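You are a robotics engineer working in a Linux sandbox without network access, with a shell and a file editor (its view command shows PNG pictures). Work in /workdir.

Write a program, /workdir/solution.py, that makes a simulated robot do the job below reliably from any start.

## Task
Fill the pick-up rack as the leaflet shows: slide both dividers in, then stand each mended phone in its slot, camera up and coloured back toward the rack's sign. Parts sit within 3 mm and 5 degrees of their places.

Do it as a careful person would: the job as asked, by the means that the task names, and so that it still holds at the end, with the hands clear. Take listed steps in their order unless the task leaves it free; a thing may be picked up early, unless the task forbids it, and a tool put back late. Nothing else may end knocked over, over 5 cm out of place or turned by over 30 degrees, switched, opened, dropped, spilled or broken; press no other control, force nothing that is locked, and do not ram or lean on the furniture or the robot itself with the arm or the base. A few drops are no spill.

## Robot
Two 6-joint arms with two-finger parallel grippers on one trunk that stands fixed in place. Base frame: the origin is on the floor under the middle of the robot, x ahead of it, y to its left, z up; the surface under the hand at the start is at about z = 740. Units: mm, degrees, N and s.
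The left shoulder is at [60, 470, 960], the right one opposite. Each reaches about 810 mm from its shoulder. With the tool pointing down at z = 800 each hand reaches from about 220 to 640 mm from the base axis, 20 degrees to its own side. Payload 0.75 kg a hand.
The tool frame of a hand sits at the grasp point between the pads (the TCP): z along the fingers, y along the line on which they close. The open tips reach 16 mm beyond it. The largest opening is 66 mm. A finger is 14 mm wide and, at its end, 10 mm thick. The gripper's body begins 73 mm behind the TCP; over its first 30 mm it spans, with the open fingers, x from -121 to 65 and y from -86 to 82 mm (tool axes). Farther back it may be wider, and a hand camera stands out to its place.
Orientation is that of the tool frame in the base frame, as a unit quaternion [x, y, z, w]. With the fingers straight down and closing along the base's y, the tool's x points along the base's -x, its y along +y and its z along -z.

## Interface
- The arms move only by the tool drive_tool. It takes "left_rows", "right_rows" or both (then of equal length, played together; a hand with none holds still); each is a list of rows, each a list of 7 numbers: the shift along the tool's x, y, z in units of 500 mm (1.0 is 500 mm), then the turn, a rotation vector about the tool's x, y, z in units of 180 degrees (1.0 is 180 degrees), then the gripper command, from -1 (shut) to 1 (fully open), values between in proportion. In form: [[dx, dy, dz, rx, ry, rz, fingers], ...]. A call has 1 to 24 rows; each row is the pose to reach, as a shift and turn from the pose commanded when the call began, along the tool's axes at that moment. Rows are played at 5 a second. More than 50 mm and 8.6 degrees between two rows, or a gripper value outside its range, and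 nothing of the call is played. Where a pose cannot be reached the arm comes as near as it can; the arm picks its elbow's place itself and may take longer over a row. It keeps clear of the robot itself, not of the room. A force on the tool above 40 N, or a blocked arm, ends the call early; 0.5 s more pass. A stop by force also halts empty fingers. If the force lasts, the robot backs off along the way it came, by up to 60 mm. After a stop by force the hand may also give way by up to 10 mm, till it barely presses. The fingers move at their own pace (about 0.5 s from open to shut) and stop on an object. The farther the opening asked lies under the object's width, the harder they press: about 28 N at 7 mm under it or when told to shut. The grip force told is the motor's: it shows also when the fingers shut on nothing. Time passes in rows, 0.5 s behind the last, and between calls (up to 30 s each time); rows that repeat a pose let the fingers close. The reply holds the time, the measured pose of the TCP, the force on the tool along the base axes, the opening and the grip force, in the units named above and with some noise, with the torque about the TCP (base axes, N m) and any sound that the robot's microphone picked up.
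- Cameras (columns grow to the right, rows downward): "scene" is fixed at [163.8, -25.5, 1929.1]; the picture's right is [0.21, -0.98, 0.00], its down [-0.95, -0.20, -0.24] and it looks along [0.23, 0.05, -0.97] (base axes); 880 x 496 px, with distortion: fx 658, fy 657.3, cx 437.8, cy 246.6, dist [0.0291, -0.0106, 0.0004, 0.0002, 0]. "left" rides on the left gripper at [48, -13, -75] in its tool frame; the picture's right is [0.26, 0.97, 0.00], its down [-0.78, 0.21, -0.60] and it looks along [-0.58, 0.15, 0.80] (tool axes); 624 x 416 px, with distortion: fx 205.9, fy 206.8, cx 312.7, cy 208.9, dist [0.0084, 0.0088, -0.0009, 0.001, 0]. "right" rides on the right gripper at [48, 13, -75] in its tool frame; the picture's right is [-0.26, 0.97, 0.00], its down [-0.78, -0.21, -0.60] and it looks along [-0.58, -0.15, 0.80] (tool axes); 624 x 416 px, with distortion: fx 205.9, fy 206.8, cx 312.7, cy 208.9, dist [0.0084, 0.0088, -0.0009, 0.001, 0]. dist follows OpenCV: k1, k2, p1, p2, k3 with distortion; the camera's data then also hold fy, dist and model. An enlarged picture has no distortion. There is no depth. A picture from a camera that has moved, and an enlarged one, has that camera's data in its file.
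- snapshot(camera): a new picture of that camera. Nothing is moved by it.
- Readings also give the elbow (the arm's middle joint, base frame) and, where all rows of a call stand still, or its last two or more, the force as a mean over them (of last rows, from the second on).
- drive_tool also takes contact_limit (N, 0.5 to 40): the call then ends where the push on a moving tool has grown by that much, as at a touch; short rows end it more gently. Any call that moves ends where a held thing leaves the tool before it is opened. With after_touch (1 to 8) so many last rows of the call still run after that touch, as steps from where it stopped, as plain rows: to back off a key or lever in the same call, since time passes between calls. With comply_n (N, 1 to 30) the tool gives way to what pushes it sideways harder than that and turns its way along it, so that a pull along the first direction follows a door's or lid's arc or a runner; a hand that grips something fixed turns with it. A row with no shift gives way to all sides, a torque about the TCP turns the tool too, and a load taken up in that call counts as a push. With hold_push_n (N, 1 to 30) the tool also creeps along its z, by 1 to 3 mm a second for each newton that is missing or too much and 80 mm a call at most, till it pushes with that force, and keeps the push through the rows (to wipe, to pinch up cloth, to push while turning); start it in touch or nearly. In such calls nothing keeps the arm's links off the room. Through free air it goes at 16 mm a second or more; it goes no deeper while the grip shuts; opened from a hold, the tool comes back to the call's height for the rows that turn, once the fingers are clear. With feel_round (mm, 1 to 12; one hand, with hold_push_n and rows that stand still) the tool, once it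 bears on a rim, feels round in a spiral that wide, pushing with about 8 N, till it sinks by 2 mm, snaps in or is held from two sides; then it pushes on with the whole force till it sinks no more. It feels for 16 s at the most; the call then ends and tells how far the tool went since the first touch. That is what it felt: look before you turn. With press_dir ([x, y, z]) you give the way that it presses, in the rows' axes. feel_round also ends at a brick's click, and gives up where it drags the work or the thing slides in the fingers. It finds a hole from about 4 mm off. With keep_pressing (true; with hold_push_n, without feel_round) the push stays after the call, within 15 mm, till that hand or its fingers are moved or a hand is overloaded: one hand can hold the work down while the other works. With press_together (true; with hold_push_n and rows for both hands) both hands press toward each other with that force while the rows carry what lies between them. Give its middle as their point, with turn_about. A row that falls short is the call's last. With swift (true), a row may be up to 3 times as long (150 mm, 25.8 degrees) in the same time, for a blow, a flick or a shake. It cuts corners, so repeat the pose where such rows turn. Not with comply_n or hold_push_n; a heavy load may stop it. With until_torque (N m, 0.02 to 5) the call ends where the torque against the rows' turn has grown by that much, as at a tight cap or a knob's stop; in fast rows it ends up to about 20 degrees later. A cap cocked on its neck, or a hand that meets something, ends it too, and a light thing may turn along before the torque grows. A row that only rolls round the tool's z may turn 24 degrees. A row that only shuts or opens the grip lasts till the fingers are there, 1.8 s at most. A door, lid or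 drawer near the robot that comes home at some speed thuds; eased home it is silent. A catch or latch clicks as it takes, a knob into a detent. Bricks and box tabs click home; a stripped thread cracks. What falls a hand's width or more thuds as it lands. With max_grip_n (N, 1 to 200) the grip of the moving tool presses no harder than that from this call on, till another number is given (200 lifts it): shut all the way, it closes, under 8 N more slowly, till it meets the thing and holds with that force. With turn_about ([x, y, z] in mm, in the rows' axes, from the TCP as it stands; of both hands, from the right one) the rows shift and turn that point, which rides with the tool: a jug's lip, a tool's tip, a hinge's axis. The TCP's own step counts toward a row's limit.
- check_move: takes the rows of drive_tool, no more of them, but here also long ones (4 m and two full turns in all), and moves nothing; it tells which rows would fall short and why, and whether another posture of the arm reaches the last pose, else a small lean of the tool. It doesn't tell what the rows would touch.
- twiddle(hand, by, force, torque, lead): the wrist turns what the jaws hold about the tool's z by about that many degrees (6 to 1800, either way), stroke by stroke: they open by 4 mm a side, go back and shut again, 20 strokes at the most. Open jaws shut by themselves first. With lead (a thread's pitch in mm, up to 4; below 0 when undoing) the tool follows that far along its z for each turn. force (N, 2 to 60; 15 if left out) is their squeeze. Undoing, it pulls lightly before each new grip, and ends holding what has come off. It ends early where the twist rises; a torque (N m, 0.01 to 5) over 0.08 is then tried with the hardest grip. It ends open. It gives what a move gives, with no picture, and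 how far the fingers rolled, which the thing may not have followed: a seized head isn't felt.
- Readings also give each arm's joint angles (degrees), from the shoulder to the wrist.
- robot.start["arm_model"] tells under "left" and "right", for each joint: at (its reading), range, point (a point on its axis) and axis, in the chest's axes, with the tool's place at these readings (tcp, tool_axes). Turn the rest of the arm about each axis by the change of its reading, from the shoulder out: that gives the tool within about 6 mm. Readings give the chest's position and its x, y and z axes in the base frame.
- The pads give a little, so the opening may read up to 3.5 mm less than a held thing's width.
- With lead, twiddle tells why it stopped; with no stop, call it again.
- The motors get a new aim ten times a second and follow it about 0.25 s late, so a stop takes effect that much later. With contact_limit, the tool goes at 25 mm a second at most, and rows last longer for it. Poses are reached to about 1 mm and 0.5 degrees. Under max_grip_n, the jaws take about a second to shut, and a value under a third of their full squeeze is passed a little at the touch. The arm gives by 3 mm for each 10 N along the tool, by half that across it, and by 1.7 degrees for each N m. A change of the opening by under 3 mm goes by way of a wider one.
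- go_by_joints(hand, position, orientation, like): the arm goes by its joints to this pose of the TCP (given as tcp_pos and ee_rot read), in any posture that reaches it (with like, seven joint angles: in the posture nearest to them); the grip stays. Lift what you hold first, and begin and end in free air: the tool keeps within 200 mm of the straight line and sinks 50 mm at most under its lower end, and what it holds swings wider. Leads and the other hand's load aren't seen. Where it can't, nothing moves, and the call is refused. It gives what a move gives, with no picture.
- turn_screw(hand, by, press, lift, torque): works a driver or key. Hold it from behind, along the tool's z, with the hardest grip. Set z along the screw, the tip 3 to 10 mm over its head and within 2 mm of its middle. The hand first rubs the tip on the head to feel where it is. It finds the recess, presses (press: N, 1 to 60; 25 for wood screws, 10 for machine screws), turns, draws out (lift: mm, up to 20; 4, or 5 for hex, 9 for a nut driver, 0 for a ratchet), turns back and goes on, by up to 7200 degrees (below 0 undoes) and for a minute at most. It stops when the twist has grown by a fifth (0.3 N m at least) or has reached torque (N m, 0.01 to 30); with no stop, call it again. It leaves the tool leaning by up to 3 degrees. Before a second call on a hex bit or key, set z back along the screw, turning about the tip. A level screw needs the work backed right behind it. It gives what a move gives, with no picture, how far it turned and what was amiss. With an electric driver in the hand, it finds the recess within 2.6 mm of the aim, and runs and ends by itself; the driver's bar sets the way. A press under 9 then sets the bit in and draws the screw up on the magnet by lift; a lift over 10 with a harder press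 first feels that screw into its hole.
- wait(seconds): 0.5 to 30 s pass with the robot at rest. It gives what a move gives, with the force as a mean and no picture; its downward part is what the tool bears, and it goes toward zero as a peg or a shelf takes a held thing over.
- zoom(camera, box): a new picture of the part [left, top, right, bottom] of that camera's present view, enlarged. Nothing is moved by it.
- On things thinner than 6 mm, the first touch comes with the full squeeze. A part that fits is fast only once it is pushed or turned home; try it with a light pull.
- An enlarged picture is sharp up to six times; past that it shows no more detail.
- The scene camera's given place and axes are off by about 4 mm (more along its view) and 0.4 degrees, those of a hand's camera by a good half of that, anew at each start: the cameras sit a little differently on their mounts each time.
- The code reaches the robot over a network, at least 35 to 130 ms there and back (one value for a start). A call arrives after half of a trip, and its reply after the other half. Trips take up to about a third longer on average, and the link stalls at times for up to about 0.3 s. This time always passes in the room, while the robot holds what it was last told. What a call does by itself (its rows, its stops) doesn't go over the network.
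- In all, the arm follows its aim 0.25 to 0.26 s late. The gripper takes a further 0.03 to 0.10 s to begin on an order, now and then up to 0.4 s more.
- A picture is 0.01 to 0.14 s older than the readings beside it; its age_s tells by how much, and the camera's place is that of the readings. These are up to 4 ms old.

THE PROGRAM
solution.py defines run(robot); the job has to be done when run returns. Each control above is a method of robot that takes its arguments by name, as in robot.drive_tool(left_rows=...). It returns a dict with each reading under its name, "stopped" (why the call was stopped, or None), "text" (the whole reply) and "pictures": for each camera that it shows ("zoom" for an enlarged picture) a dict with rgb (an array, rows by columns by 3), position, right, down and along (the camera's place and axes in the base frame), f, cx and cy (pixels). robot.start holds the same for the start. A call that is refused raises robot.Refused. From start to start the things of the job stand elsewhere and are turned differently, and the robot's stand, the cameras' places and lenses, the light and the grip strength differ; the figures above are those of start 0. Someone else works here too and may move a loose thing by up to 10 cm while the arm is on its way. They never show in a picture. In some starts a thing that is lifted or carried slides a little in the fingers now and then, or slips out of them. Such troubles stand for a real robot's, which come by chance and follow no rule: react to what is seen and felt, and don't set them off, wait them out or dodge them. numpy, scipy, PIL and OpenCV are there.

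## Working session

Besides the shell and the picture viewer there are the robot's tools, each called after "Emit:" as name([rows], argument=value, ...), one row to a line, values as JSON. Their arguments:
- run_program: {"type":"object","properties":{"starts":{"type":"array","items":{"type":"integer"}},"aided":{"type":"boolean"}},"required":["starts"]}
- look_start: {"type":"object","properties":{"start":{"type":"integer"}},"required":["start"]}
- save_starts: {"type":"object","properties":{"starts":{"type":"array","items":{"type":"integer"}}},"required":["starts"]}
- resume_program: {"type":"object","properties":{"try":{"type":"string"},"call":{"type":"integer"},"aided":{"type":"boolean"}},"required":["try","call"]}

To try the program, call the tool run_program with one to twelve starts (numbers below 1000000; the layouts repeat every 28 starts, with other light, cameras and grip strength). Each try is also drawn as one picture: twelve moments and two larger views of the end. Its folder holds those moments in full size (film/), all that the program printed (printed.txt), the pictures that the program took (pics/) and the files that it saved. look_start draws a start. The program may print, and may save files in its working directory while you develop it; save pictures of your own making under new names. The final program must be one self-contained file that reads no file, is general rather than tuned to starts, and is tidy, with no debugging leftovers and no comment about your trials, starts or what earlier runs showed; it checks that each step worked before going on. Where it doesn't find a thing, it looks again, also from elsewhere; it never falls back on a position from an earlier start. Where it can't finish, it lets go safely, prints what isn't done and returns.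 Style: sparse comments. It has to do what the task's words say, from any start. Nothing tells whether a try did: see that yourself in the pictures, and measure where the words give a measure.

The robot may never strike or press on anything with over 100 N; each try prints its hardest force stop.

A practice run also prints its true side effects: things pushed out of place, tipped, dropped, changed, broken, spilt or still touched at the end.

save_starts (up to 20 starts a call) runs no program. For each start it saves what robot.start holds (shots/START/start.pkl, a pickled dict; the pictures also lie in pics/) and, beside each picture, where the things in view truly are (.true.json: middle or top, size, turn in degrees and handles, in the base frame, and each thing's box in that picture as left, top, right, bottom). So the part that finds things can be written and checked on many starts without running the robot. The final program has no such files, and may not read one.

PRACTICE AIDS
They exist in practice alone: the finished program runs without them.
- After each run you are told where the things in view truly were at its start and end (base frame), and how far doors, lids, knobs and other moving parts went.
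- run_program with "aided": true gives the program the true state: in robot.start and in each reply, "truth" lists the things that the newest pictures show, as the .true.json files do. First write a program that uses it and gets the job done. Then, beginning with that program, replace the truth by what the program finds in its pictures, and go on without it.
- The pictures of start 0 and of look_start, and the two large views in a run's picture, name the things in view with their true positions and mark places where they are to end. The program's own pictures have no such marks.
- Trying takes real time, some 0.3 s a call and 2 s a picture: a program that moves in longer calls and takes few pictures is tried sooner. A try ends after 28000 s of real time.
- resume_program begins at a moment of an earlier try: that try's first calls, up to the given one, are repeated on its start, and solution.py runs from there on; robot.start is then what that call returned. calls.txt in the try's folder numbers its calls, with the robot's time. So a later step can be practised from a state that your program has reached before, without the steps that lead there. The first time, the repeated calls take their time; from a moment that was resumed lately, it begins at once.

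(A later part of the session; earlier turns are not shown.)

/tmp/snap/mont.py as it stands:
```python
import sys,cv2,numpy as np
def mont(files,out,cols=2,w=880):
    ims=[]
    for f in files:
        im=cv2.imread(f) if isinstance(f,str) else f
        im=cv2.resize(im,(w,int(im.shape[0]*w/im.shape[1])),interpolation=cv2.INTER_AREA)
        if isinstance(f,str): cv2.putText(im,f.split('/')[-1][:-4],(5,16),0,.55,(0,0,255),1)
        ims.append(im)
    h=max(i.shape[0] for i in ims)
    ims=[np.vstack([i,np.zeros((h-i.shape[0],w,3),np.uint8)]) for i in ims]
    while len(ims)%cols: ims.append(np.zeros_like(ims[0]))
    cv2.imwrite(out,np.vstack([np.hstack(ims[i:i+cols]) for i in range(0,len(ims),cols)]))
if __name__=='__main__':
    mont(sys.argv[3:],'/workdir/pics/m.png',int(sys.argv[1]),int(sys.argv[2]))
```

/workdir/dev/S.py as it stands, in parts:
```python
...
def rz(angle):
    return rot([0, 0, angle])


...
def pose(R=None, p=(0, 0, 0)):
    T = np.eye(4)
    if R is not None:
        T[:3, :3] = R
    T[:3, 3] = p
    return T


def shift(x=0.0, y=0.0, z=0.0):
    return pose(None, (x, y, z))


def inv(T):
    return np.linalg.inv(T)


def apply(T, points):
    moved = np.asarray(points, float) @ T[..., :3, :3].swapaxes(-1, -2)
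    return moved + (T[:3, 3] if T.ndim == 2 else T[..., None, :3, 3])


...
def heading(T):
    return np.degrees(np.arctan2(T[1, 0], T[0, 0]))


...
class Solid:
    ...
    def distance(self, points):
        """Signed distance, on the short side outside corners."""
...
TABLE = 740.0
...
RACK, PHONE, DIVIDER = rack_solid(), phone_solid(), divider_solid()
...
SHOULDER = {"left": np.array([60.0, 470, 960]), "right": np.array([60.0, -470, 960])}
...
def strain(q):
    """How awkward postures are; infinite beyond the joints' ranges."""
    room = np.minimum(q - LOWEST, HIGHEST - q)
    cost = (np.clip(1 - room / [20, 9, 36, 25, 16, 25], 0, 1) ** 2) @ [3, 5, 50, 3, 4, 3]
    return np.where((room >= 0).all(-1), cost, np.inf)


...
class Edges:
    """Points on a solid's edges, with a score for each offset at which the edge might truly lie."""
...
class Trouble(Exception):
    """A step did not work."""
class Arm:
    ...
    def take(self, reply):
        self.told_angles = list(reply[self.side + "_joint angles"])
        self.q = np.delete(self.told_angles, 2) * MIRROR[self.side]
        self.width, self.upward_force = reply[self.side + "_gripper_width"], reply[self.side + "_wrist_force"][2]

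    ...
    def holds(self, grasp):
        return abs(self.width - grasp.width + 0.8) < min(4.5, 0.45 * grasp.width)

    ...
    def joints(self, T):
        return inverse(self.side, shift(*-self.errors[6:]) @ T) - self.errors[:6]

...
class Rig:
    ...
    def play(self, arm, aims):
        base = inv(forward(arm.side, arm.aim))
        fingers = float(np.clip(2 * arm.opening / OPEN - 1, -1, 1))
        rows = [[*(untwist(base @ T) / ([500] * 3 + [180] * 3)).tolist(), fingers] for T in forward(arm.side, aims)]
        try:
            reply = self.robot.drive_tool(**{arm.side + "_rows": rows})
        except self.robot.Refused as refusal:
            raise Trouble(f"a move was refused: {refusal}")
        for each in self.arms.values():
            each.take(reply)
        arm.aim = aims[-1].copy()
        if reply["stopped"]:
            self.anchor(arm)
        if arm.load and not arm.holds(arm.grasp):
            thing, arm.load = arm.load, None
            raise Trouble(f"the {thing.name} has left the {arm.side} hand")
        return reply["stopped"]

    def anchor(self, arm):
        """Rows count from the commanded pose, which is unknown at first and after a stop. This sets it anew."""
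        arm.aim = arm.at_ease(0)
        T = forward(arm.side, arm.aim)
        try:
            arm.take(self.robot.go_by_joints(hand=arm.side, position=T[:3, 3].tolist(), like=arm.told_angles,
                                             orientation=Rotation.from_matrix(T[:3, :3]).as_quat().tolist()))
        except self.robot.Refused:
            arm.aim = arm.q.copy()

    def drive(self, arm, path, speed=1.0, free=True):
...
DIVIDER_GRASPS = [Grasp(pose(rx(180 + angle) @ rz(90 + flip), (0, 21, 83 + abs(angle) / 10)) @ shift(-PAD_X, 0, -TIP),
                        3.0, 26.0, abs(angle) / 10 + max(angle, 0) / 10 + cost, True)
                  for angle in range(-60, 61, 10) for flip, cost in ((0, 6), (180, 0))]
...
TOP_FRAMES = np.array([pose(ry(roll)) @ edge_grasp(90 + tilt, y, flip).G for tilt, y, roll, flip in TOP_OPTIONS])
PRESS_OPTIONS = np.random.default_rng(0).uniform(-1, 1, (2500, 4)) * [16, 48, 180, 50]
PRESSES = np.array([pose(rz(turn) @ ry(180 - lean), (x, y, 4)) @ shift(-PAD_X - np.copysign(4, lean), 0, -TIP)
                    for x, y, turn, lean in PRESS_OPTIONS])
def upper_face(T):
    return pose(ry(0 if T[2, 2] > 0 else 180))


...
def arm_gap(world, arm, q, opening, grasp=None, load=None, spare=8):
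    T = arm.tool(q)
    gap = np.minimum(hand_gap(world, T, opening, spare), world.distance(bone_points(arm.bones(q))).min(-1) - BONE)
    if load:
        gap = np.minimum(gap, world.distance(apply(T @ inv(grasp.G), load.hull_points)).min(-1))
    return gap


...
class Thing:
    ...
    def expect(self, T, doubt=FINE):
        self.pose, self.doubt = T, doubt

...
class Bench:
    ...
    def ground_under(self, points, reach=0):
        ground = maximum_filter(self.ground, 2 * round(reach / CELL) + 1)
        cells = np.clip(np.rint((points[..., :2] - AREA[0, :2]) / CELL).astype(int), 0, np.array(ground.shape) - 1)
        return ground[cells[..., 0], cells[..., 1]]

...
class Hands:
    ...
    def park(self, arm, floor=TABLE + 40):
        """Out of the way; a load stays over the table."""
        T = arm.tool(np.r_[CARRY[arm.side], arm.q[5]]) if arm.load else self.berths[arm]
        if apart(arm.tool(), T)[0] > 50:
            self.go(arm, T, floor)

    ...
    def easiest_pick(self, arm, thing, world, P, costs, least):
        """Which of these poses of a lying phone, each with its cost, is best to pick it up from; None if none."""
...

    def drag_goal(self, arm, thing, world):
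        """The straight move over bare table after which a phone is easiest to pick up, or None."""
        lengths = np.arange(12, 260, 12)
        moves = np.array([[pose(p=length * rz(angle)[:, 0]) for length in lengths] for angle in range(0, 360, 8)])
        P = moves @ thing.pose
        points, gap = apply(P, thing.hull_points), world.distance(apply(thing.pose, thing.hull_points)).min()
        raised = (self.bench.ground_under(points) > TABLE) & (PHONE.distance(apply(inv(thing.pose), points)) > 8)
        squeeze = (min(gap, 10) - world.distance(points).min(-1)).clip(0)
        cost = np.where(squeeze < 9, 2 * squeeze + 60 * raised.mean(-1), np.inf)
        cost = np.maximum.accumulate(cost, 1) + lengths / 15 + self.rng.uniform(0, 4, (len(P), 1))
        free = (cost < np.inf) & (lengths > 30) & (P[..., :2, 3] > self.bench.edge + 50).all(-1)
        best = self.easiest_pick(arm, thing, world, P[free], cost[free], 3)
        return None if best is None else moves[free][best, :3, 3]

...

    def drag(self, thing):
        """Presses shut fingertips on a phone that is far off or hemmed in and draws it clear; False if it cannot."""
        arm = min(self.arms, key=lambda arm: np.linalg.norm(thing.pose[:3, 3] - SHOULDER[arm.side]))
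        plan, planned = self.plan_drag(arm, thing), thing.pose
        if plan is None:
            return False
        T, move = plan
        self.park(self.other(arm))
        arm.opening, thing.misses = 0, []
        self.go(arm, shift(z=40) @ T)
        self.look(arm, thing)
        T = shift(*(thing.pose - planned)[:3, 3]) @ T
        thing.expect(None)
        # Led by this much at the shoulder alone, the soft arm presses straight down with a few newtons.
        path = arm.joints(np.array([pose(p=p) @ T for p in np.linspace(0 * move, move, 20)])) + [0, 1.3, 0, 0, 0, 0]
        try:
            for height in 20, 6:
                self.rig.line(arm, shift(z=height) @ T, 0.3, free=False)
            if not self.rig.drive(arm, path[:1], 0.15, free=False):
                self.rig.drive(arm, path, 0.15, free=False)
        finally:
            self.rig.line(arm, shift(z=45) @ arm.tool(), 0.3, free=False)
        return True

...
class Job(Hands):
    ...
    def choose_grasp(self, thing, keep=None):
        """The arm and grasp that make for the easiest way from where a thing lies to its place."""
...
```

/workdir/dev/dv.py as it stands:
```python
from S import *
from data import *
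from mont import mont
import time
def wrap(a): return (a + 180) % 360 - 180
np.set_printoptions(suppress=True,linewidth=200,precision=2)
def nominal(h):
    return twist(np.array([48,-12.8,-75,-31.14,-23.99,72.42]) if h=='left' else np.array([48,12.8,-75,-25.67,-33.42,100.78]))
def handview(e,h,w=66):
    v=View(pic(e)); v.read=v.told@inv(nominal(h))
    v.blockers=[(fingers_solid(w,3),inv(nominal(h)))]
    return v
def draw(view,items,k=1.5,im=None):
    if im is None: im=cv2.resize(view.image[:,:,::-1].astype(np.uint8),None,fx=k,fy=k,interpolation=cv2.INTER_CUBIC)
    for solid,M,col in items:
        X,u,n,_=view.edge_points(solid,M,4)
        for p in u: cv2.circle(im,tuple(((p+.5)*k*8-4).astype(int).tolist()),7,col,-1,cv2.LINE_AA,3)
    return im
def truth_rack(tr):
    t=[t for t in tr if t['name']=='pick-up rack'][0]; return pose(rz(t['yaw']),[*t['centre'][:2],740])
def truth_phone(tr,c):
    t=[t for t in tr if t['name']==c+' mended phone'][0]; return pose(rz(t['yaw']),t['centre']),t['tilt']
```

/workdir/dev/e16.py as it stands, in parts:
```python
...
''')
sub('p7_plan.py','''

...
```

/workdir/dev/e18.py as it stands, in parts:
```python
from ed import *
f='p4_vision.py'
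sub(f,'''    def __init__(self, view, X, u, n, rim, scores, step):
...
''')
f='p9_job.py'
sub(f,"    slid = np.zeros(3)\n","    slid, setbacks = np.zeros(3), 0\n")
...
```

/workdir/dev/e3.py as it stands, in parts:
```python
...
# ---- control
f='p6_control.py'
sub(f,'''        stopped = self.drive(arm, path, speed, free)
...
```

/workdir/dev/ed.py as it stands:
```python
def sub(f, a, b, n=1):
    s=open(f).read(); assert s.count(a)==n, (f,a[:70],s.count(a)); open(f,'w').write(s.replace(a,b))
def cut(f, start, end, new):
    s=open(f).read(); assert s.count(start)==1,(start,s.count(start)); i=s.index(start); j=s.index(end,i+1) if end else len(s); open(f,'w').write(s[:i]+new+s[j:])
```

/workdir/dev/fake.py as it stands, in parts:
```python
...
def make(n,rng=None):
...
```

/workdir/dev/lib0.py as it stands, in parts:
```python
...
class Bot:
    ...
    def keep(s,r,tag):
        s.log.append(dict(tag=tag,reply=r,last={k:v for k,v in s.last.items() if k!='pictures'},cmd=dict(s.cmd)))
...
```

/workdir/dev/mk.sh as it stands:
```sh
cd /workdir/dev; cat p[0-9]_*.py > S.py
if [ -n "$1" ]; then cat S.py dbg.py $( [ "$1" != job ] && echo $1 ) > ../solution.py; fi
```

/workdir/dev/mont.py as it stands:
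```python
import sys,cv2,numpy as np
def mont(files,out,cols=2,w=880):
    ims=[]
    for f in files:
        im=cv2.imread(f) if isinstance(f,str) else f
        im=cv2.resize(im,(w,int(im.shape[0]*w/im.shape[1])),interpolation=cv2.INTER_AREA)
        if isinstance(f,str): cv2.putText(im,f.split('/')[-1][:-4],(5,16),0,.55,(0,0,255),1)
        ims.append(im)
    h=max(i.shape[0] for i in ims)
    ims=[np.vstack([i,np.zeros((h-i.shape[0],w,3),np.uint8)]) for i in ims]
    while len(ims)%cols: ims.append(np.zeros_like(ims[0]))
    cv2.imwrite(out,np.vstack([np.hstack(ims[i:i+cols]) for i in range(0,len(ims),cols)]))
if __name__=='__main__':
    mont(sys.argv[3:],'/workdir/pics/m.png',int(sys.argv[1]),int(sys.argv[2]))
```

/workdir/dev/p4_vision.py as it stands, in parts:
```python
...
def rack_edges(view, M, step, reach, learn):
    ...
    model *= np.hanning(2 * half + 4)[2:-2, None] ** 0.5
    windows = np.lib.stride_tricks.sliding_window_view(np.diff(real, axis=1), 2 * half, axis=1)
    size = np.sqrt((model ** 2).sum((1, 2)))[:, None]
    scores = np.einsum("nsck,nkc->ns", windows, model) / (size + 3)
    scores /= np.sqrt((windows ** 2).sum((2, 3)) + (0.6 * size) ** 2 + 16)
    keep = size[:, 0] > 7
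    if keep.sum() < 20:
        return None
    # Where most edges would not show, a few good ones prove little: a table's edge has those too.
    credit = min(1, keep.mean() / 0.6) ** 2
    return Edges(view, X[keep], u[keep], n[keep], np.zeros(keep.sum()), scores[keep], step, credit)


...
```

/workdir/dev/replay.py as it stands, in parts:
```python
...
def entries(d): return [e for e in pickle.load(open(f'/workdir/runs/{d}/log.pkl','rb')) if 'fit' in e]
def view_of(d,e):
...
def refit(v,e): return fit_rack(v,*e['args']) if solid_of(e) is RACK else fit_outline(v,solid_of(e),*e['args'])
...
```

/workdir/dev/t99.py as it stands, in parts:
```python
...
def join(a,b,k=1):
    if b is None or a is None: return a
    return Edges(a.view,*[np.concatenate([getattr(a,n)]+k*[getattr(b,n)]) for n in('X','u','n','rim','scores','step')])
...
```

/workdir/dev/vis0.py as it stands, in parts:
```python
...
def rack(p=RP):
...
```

```bash
cd /workdir/dev; cat > e19.py <<'EOF'
from ed import *
f='p6_control.py'
sub(f,'''        if arm.load and not arm.holds(arm.grasp):
            thing, arm.load = arm.load, None
            raise Trouble(f"the {thing.name} has left the {arm.side} hand")
        return reply["stopped"]
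''','''        if arm.load and not arm.holds(arm.grasp):
            self.feel_load(arm)
        return reply["stopped"]

    def feel_load(self, arm):
        """An odd opening is read again once the fingers are at rest: a load that slides may still be held."""
        arm.take(self.robot.wait(seconds=1))
        thing = arm.load
        if arm.width < 1.2:
            arm.load = None
            raise Trouble(f"the {thing.name} has left the {arm.side} hand")
        if not arm.holds(arm.grasp):
            arm.grasp, arm.askew = arm.grasp._replace(width=arm.width + 0.8), 2
            raise Trouble(f"the {thing.name} has twisted in the {arm.side} hand")
''')
f='p9_job.py'
cut(f,'''    def drag_goal(self, arm, thing, world):''','''    def drag(self, thing):''','''    def drag_moves(self, arm, thing, world):
        """Straight moves over bare table toward where a phone is easy to pick up, the best first."""
        lengths = np.arange(12, 260, 12)
        moves = np.array([[pose(p=length * rz(angle)[:, 0]) for length in lengths] for angle in range(0, 360, 8)])
        P = moves @ thing.pose
        points, gap = apply(P, thing.hull_points), world.distance(apply(thing.pose, thing.hull_points)).min()
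        raised = (self.bench.ground_under(points) > TABLE) & (PHONE.distance(apply(inv(thing.pose), points)) > 8)
        squeeze = (min(gap, 10) - world.distance(points).min(-1)).clip(0)
        cost = np.where(squeeze < 9, 2 * squeeze + 60 * raised.mean(-1), np.inf)
        cost = np.maximum.accumulate(cost, 1) + lengths / 15 + self.rng.uniform(0, 4, (len(P), 1))
        free = (cost < np.inf) & (lengths > 20) & (P[..., :2, 3] > self.bench.edge + 50).all(-1)
        moves, cost = moves[free][:, :3, 3], cost[free]
        best = self.easiest_pick(arm, thing, world, P[free], cost + 20 * (np.linalg.norm(moves, axis=1) < 30), 3)
        if best is None:
            return []
        left = np.linalg.norm(moves - moves[best], axis=1)
        return [moves[k] for k in np.argsort(cost + left / 3) if left[k] < np.linalg.norm(moves[best]) - 10]

    def plan_drag(self, arm, thing):
        """Where the fingertips press on a phone and where they take it, or None."""
        def usable(presses, way, most):
            q = arm.joints(np.array([pose(p=p) @ T[presses] for p in [*way, way[-1] + [0, 0, 40]]]))
            cost = strain(q).max(0) + abs(PRESS_OPTIONS[presses]) @ [0.15, 0.06, 0, 0.1]
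            order = np.argsort(cost)[:min(most, np.isfinite(cost).sum())]
            return presses[order][arm_gap(world, arm, q[:, order], 0).min(0) > 0] if len(order) else order

        world, T = self.bench.world(but=[thing], floor=TABLE - 30), thing.pose @ upper_face(thing.pose) @ PRESSES
        at_hand = usable(np.arange(len(T)), np.zeros((1, 3)), 1500)
        for move in self.drag_moves(arm, thing, world) if len(at_hand) else ():
            for press in usable(at_hand, np.linspace(0 * move, move, 5), 150):
                return T[press], move
        return None

''')
sub('p7_plan.py',"uniform(-1, 1, (2500, 4))","uniform(-1, 1, (6000, 4))")
EOF
python3 e19.py; sh mk.sh; awk 'length>120' S.py; cat > t129.py <<'EOF'
from fake import *
import sys
def play(j,p,tag):
    out=[]; t0=time.time()
    for k in range(7):
        arm,g=j.choose_grasp(p)
        if arm: out.append('PICK %s %.0f'%(arm.side,g.cost)); break
        arm=min(j.arms,key=lambda arm: np.linalg.norm(p.pose[:3,3]-SHOULDER[arm.side]))
        pl=j.plan_drag(arm,p)
        if pl is None: out.append('STUCK'); break
        p.pose=pose(p=pl[1])@p.pose; out.append('%s->%s q3 %.0f'%(pl[1][:2].round(),p.pose[:2,3].round(),arm.joints(pl[0])[2]))
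    print(tag,' | '.join(out),'%.0fs'%(time.time()-t0),flush=True)
if __name__=='__main__':
  j,r=make(2820); b=j.bench; p=b.phones[8]; P0=p.pose
  for name,R in ('start',b.rack.pose),('2820',pose(rz(-159),(443,-259,740))),('20',pose(rz(173),(434,-272,740))):
    b.rack.pose=R
    for d in (0,0),(4,3),(-3,-5):
        p.pose=shift(*d)@P0; play(j,p,name)
EOF
python3 t129.py
```

```text
start [-136.   99.]->[531. -62.] q3 36 | PICK left 5 2s
start [-37.  47.]->[ 634. -111.] q3 43 | [-106.   22.]->[528. -88.] q3 47 | PICK left 17 3s
start [-107.   78.]->[557. -88.] q3 42 | PICK left 14 2s
2820 [-155.  113.]->[512. -48.] q3 43 | PICK left 7 1s
2820 [-138.   73.]->[533. -85.] q3 38 | PICK left 17 2s
2820 [-146.  106.]->[518. -60.] q3 39 | PICK left 6 1s
20 [-147.   53.]->[ 520. -108.] q3 48 | PICK right 0 1s
20 [-147.   53.]->[ 524. -105.] q3 45 | PICK right 0 2s
20 [-138.   73.]->[526. -93.] q3 52 | PICK left 17 2s
```

```bash
cd /workdir/runs; for d in 034_start2814 034_start2815 034_start2821 034_start2810 034_start2819; do echo == $d; grep -n -E '^ > (fetch|drag|put_back|straighten|search|show)|^[A-Z]|STOPPED' $d/dbg.txt | cut -c1-170; done; grep -B12 'Trying again: the rack is not' 034_start2814/dbg.txt | cut -c1-170
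```

```text
== 034_start2814
444:Trying again: the green phone is not where it was.
512: > drag 316 t 453.7 green phone
520: > search 324 t 529.1 green phone
628:Trying again: the pink phone is not where it was.
679:Trying again: the pink phone has left the left hand.
681:  STOPPED 415 stopped in row 1 (left hand): the held thing left the tool; the commanded pose is now the measured one
682:Trying again: the left arm was stopped on its way.
808: > straighten 483 t 787.6 pink phone
1053: > straighten 597 t 974.3 red phone
1126:  STOPPED 627 stopped in row 3 (left hand): the held thing left the tool; the commanded pose is now the measured one
1127:Trying again: the yellow phone has left the left hand.
1397: > straighten 757 t 1222.2 orange phone
1421:Trying again: the rack is not where it was.
1484:The rack is filled.
== 034_start2815
117:  STOPPED 91 stopped in row 2 (right hand): the force on the tool passed its limit at 40 N (the readings are from after the stop); the commanded pose is now the measu
118:  STOPPED 93 stopped in row 1 (right hand): the force on the tool passed its limit at 40 N (the readings are from after the stop); the commanded pose is now the measu
270:  STOPPED 203 stopped in row 10 (left hand): the held thing left the tool; the commanded pose is now the measured one
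271:Trying again: the white phone has left the left hand.
415: > straighten 292 t 396.6 white phone
541: > straighten 376 t 521.2 blue phone
1308: > straighten 785 t 1153.8 purple phone
1385:The rack is filled.
== 034_start2821
324:Trying again: the fingers do not get round the white phone.
723:Trying again: the purple phone lies askew in the right hand.
725:  STOPPED 482 stopped in row 1 (right hand): the held thing left the tool; the commanded pose is now the measured one
726:Trying again: the purple phone has left the right hand.
1101:The rack is filled.
== 034_start2810
98:Trying again: the pink phone has moved.
1114:The rack is filled.
== 034_start2819
106: > straighten 99 t 147.2 left divider
271: > straighten 215 t 299.5 white phone
435: > straighten 329 t 479.9 blue phone
479: > straighten 349 t 513.9 blue phone
999: > straighten 670 t 1013.1 black phone
1457: > straighten 888 t 1342.3 black phone
1468:Trying again: the fingers do not get round the black phone.
1472: > straighten 899 t 1356.0 black phone
1578:The rack is filled.
    line c767 right off [ 0.5  0.7  6.1 -0.4  0.6  0. ] F [25.7  6.6 -1.5] w 8.0 foot [ 1.7 -1.4 -1. ]
    line c768 right off [ 3.1 -0.4  4.4 -0.6  0.1  0. ] F [ -2.6   0.1 -10.8] w 8.0 foot [ 3.4 -0.7  0.6]
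    line c769 right off [ 2.   0.8  5.  -0.4  0.4 -0. ] F [ -1.7  -1.5 -10.1] w 8.0 foot [ 2.8 -1.6 11.1]
    line c770 right off [-0.6  1.3  3.1 -0.   0.2  0.1] F [ 5.2 -0.4  5.4] w 8.0 foot [-0.1 -1.3  1.9]
    line c771 right off [ 0.3  0.7 -0.5 -0.1  0.1  0.1] F [ 4.2  2.3 12.6] w 8.0 foot [ 0.4 -0.9 -2. ]
    grip c772 right 26.0 w 25.8 0.1
    line c773 right off [ 2.3 -1.   2.4 -0.1 -0.   0.2] F [-2.2 -0.5 -9.2] w 25.8
 > review 773 t 1243.3 orange phone
    go c773-774 right at [ 448.5 -218.8  970.1] q [  51.   14.  100.  -51.   60. -104.] off [-1.  -1.9  2.2  0.4 -0.3  0.1] w 25.8
  FRONT 0 [  -4.7 -128.2  217.3]
  f757 c775 right rack q 0.36 n 216 d [-0.6 -1.7 -1.1 -0.4  0.1 -0.6] 
  f758 c775 right rack q 0.36 n 214 d [-0.6 -1.6 -1.3 -0.5 -0.  -0.7] 
Trying again: the rack is not where it was.
```

```bash
cd /workdir/dev; grep -E 'right rack q' ../runs/034_start2814/dbg.txt | tail -14 | cut -c1-110; cat > t130.py <<'EOF'
from replay import *
import S,sys
last={}
_r=S.Edges.result
def res(s,M): last['c']=s.credit; return _r(s,M)
S.Edges.result=res
for d in sys.argv[1:]:
    E=[e for e in entries(d) if isinstance(e['kind'],str) and e['kind']=='R' and e['camera']!='scene' and e['fit'][1]<0.6]
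    out=[]
    for e in E[:14]:
        last['c']=-1; f=refit(view_of(d,e),e); out.append('%d:%.2f/%.2f n%d'%(e['n'],f.quality,last['c'],f.points))
    print(d,len(E),*out,flush=True)
EOF
python3 t130.py 034_start281{0,1,2,3,4,5,7,8,9} 034_start282{0,1}; cd ../runs/034_start2814; python3 ../../dev/mont.py 2 700 f757_c775.jpg $(ls f7[6-9]*_c78[0-3].jpg | head -1)
```

```text
  f653 c686 right rack q 0.60 n 215 d [ 0.7  0.3  0.3 -0.1 -0.2  0.1] 
  f654 c686 right rack q 0.62 n 232 d [ 1.1  0.3  0.3 -0.1 -0.2  0. ] 
  f655 c690 right rack q 0.70 n 590 d [-1.2 -1.9  0.  -0.3  0.1  0.3] 
  f705 c736 right rack q 0.70 n 147 d [-1.7 -0.5  1.1 -0.   0.1 -0.2] 
  f708 c743 right rack q 0.43 n 131 d [ 0.4  0.2  1.9 -0.1 -0.   0.1] 
  f709 c743 right rack q 0.43 n 129 d [ 0.3  0.3  1.7 -0.1  0.   0.1] 
  f712 c747 right rack q 0.55 n 153 d [ 0.4 -0.9  0.7 -0.2  0.  -0.1] 
  f713 c747 right rack q 0.57 n 146 d [ 0.4 -0.8  0.8 -0.2  0.1 -0.2] 
  f716 c751 right rack q 0.50 n 130 d [-0.1  0.6  0.8 -0.2  0.  -0.1] 
  f717 c751 right rack q 0.59 n 124 d [-0.1  0.6  0.7 -0.2  0.  -0. ] 
  f718 c755 right rack q 0.74 n 356 d [ 0.2 -1.5 -0.2 -0.3 -0.   0.3] 
  f757 c775 right rack q 0.36 n 216 d [-0.6 -1.7 -1.1 -0.4  0.1 -0.6] 
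  f758 c775 right rack q 0.36 n 214 d [-0.6 -1.6 -1.3 -0.5 -0.  -0.7] 
  f761 c781 right rack q 0.77 n 464 d [-0.5 -1.6 -0.1 -0.3  0.   0. ] 
034_start2810 1 550:0.60/1.00 n317
034_start2811 5 508:0.56/1.00 n242 509:0.56/1.00 n241 512:0.55/1.00 n190 513:0.55/1.00 n191 517:0.60/1.00 n174
034_start2812 31 61:0.54/1.00 n901 62:0.56/1.00 n902 67:0.28/1.00 n1009 68:0.41/1.00 n1011 186:0.58/1.00 n573 187:0.59/1.00 n569 214:0.56/1.00 n517 215:0.56/1.00 n518 218:0.54/1.00 n440 219:0.56/1.00 n422 222:0.57/1.00 n444 223:0.53/1.00 n487 301:0.58/1.00 n403 302:0.58/1.00 n410
034_start2813 13 226:0.52/1.00 n349 227:0.58/1.00 n331 336:0.57/1.00 n138 337:0.52/1.00 n148 340:0.55/1.00 n138 341:0.57/1.00 n137 407:0.58/1.00 n253 408:0.58/1.00 n250 411:0.54/1.00 n179 416:0.57/1.00 n131 419:0.59/1.00 n142 423:0.56/1.00 n153 424:0.58/1.00 n142
034_start2814 8 708:0.43/1.00 n131 709:0.43/1.00 n129 712:0.55/1.00 n153 713:0.57/1.00 n146 716:0.50/1.00 n130 717:0.59/1.00 n124 757:0.36/1.00 n216 758:0.36/1.00 n214
034_start2815 12 243:0.00/-1.00 n0 244:0.00/-1.00 n0 542:0.48/1.00 n157 543:0.47/1.00 n164 546:0.52/1.00 n94 547:0.57/1.00 n83 550:0.52/1.00 n97 551:0.48/1.00 n102 602:0.38/0.77 n74 603:0.44/0.95 n83 606:0.44/1.00 n84 607:0.43/1.00 n89
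034_start2817 9 456:0.00/-1.00 n0 460:0.00/-1.00 n0 461:0.00/-1.00 n0 464:0.59/1.00 n85 465:0.60/1.00 n83 540:0.55/1.00 n99 541:0.56/1.00 n97 544:0.60/1.00 n96 545:0.58/1.00 n95
034_start2818 8 246:0.60/1.00 n984 247:0.59/1.00 n997 277:0.59/1.00 n922 278:0.59/1.00 n921 293:0.60/1.00 n915 294:0.60/1.00 n916 493:0.57/1.00 n174 494:0.58/1.00 n178
034_start2819 44 100:0.60/1.00 n370 101:0.60/1.00 n366 105:0.59/1.00 n378 108:0.59/1.00 n365 109:0.58/1.00 n365 112:0.57/1.00 n380 113:0.55/1.00 n373 160:0.56/1.00 n409 161:0.54/1.00 n411 164:0.54/1.00 n412 165:0.56/1.00 n407 168:0.52/1.00 n422 169:0.54/1.00 n419 172:0.55/1.00 n425
034_start2820 4 513:0.56/1.00 n243 514:0.56/1.00 n265 518:0.59/1.00 n243 521:0.55/1.00 n244
034_start2821 2 422:0.58/1.00 n154 423:0.58/1.00 n153
```

View /workdir/pics/m.png

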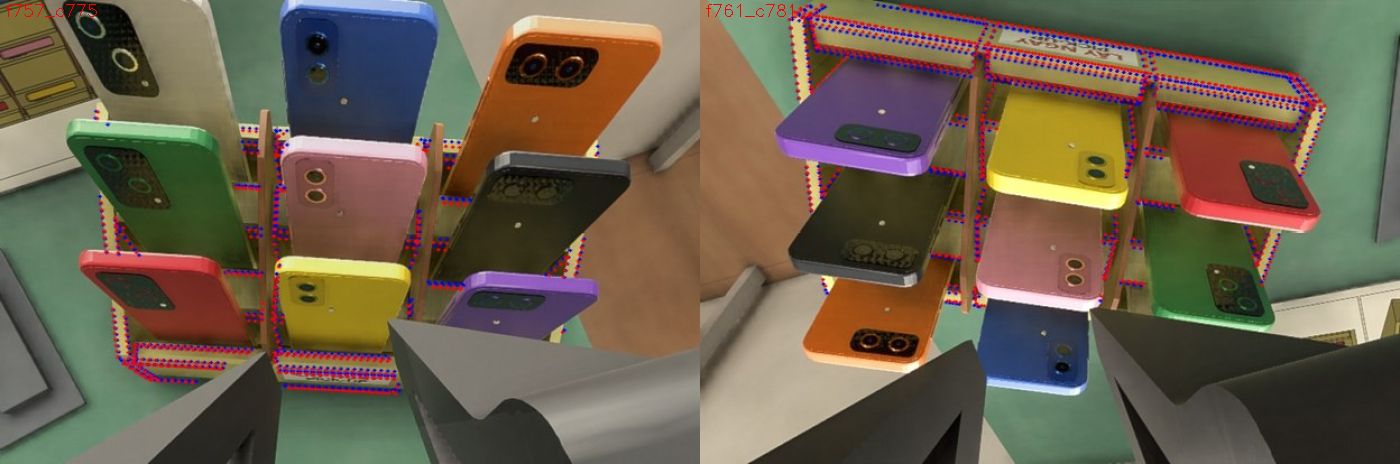

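```bash
cd /workdir/dev; cat > e20.py <<'EOF'
from ed import *
sub('p4_vision.py','''    # Where most edges would not show, a few good ones prove little: a table's edge has those too.
    credit = min(1, keep.mean() / 0.6) ** 2
''','''    # From afar, a few good edges prove little if most would not show: a table's edge has those too.
    credit = min(1, keep.mean() / 0.6) ** 2 if view.camera == "scene" else 1
''')
EOF
python3 e20.py; sh mk.sh; cat > t131.py <<'EOF'
from t129 import *
rng=np.random.default_rng(int(sys.argv[1]))
for n in map(int,sys.argv[2:]):
    j,r=make(n); b=j.bench; p=b.phones[8]
    for a in j.arms: j.park(a,860)
    print('layout',n,'rack',b.rack.pose[:2,3],heading(b.rack.pose).round(),'edge',b.edge,'leaflet x',[f[:,0].min().round() for f in b.fixtures])
    done=0
    for _ in range(3000):
        P=pose(rz(rng.uniform(0,360)),(rng.uniform(540,690),rng.uniform(-420,450),744))
        pts=apply(P,p.hull_points)
        if b.world(but=[p],floor=TABLE-30).distance(pts).min()<8 or (b.ground_under(pts)>TABLE).any() or (pts[:,:2]<b.edge).any(): continue
        p.expect(P)
        if j.choose_grasp(p)[0]: continue
        play(j,p,'  %s %.0f'%(P[:2,3].round(),heading(P)%180)); done+=1
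        if done==4: break
EOF
(OMP_NUM_THREADS=1 timeout 280 python3 t131.py 0 20 16 13 10 > a.txt 2>&1 &  OMP_NUM_THREADS=1 timeout 280 python3 t131.py 1 24 15 12 14 > b.txt 2>&1; wait); cat a.txt b.txt | cut -c1-170
```

```text
layout 20 rack [ 450. -246.] -170.0 edge [ 297.5 -377.5] leaflet x [np.float64(763.0), np.float64(579.0)]
  [ 667. -293.] 34 STUCK 2s
  [674. -20.] 170 [-29.  21.]->[645.   1.] q3 48 | STUCK 1s
  [ 658. -257.] 37 STUCK 1s
  [684. -21.] 151 [-15. -19.]->[670. -40.] q3 46 | PICK right 19 1s
layout 16 rack [ 398. -357.] -60.0 edge [ 247.5 -545. ] leaflet x [np.float64(695.0), np.float64(725.0)]
  [ 645. -326.] 11 [-43. -42.]->[ 602. -368.] q3 60 | PICK right 0 2s
  [ 684. -417.] 174 [-68.  25.]->[ 617. -393.] q3 58 | PICK right 0 2s
  [ 687. -324.] 28 [-68. -49.]->[ 619. -373.] q3 59 | PICK right 0 2s
  [ 688. -336.] 30 [-82.  17.]->[ 605. -318.] q3 61 | PICK right 0 2s
layout 13 rack [ 439. -276.] 0.0 edge [ 252.5 -472.5] leaflet x [np.float64(709.0), np.float64(533.0)]
  [ 680. -381.] 27 [-43. -42.]->[ 637. -422.] q3 64 | PICK right 0 2s
  [658. 165.] 178 [-10.  95.]->[648. 261.] q3 52 | [-6. 23.]->[642. 284.] q3 60 | [-23.   8.]->[620. 292.] q3 61 | PICK left 1 7s
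  [683. 178.] 147 [  4. 120.]->[687. 298.] q3 47 | [-19.  14.]->[667. 312.] q3 58 | [16. 18.]->[683. 330.] q3 62 | [-17. -17.]->[666. 314.] q3 58 | [13. 20.]->[680. 333.]
  [671. 168.] 129 [ 23. 130.]->[694. 298.] q3 55 | PICK left 9 2s
layout 10 rack [ 494. -357.] -24.0 edge [ 247.5 -475. ] leaflet x [np.float64(702.0), np.float64(529.0)]
  [ 683. -295.] 41 [-47.  10.]->[ 636. -285.] q3 61 | PICK right 14 2s
  [ 672. -285.] 180 [-117.   62.]->[ 556. -223.] q3 63 | PICK right 1 2s
  [ 661. -280.] 18 [-106.   56.]->[ 555. -224.] q3 63 | PICK right 5 2s
  [ 689. -308.] 16 [-126.   92.]->[ 562. -216.] q3 62 | PICK right 4 2s
layout 24 rack [ 480. -302.] -92.0 edge [ 247.5 -472.5] leaflet x [np.float64(705.0), np.float64(533.0)]
  [656. 268.] 170 [-6. 23.]->[650. 292.] q3 61 | [-24.  -2.]->[626. 290.] q3 59 | PICK left 1 4s
  [675. 202.] 157 [-12.  47.]->[664. 249.] q3 62 | [ 1. 24.]->[665. 273.] q3 60 | [-56.  21.]->[608. 293.] q3 58 | PICK left 0 5s
  [673. 307.] 156 [ -9. -35.]->[664. 272.] q3 60 | [-12.  21.]->[652. 293.] q3 64 | [-24.  -2.]->[628. 291.] q3 60 | PICK left 0 5s
  [664. 215.] 163 [-5. 48.]->[659. 263.] q3 61 | [-6. 23.]->[654. 286.] q3 58 | [-24.   2.]->[630. 288.] q3 59 | [-23.   5.]->[606. 293.] q3 56 | PICK left 0 7s
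layout 15 rack [ 580. -327.] -82.0 edge [ 240.  -467.5] leaflet x [np.float64(708.0), np.float64(529.0)]
  [660. 151.] 166 [  5. 132.]->[664. 283.] q3 57 | [-19. -14.]->[645. 268.] q3 58 | [-23.   5.]->[622. 273.] q3 64 | PICK left 4 5s
  [641. 270.] 174 [-9. 22.]->[632. 292.] q3 58 | PICK left 2 2s
  [679. 207.] 146 [-24.  42.]->[655. 248.] q3 56 | [-15.  58.]->[641. 306.] q3 59 | PICK left 4 3s
  [676. 319.] 156 [-18. -45.]->[658. 274.] q3 63 | [-19.  14.]->[639. 289.] q3 63 | [-24.   2.]->[615. 290.] q3 58 | PICK left 0 5s
layout 12 rack [ 385. -297.] 177.0 edge [ 247.5 -485. ] leaflet x [np.float64(730.0), np.float64(534.0)]
  [ 683. -300.] 18 STUCK 1s
  [ 671. -148.] 167 [-36. -62.]->[ 635. -210.] q3 57 | PICK right 6 1s
  [ 655. -248.] 31 [-147.  142.]->[ 508. -106.] q3 55 | PICK right 1 2s
  [ 631. -214.] 44 [-47. -10.]->[ 584. -224.] q3 57 | PICK right 2 2s
layout 14 rack [ 554. -267.] -114.0 edge [ 242.5 -420. ] leaflet x [np.float64(700.0), np.float64(527.0)]
  [690. 343.] 170 [-23.   5.]->[666. 348.] q3 56 | [-12. -21.]->[654. 327.] q3 59 | [-23.   5.]->[631. 332.] q3 57 | PICK left 4 6s
  [687. 421.] 1 STUCK 2s
  [ 673. -330.] 2 [-13. -33.]->[ 660. -363.] q3 59 | [-23.  -5.]->[ 636. -368.] q3 59 | PICK right 13 4s
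  [685. 390.] 177 STUCK 2s
```

```bash
cd /workdir/dev; mkdir -p old/v15; cp p[0-9]_*.py old/v15/; cat > t132.py <<'EOF'
from fake import *
j,r=make(2820); a=j.right; t=j.bench.dividers[0]
for ws in (3.6,2.2),(0.1,0.1),(6.5,6.5):
    a.load,a.grasp,a.askew=t,DIVIDER_GRASPS[0],0; a.width=ws[0]
    r.wait=lambda seconds: dict(r.state,right_gripper_width=ws[1])
    try:
        if not a.holds(a.grasp): j.rig.feel_load(a)
        print(ws,'held')
    except Trouble as e: print(ws,e,a.load is not None,a.askew,a.holds(a.grasp))
EOF
python3 t132.py; sh mk.sh job; awk 'length>120' S.py
```

```text
(3.6, 2.2) held
(0.1, 0.1) the left divider has left the right hand False 0 False
(6.5, 6.5) the left divider has twisted in the right hand True 2 True
```

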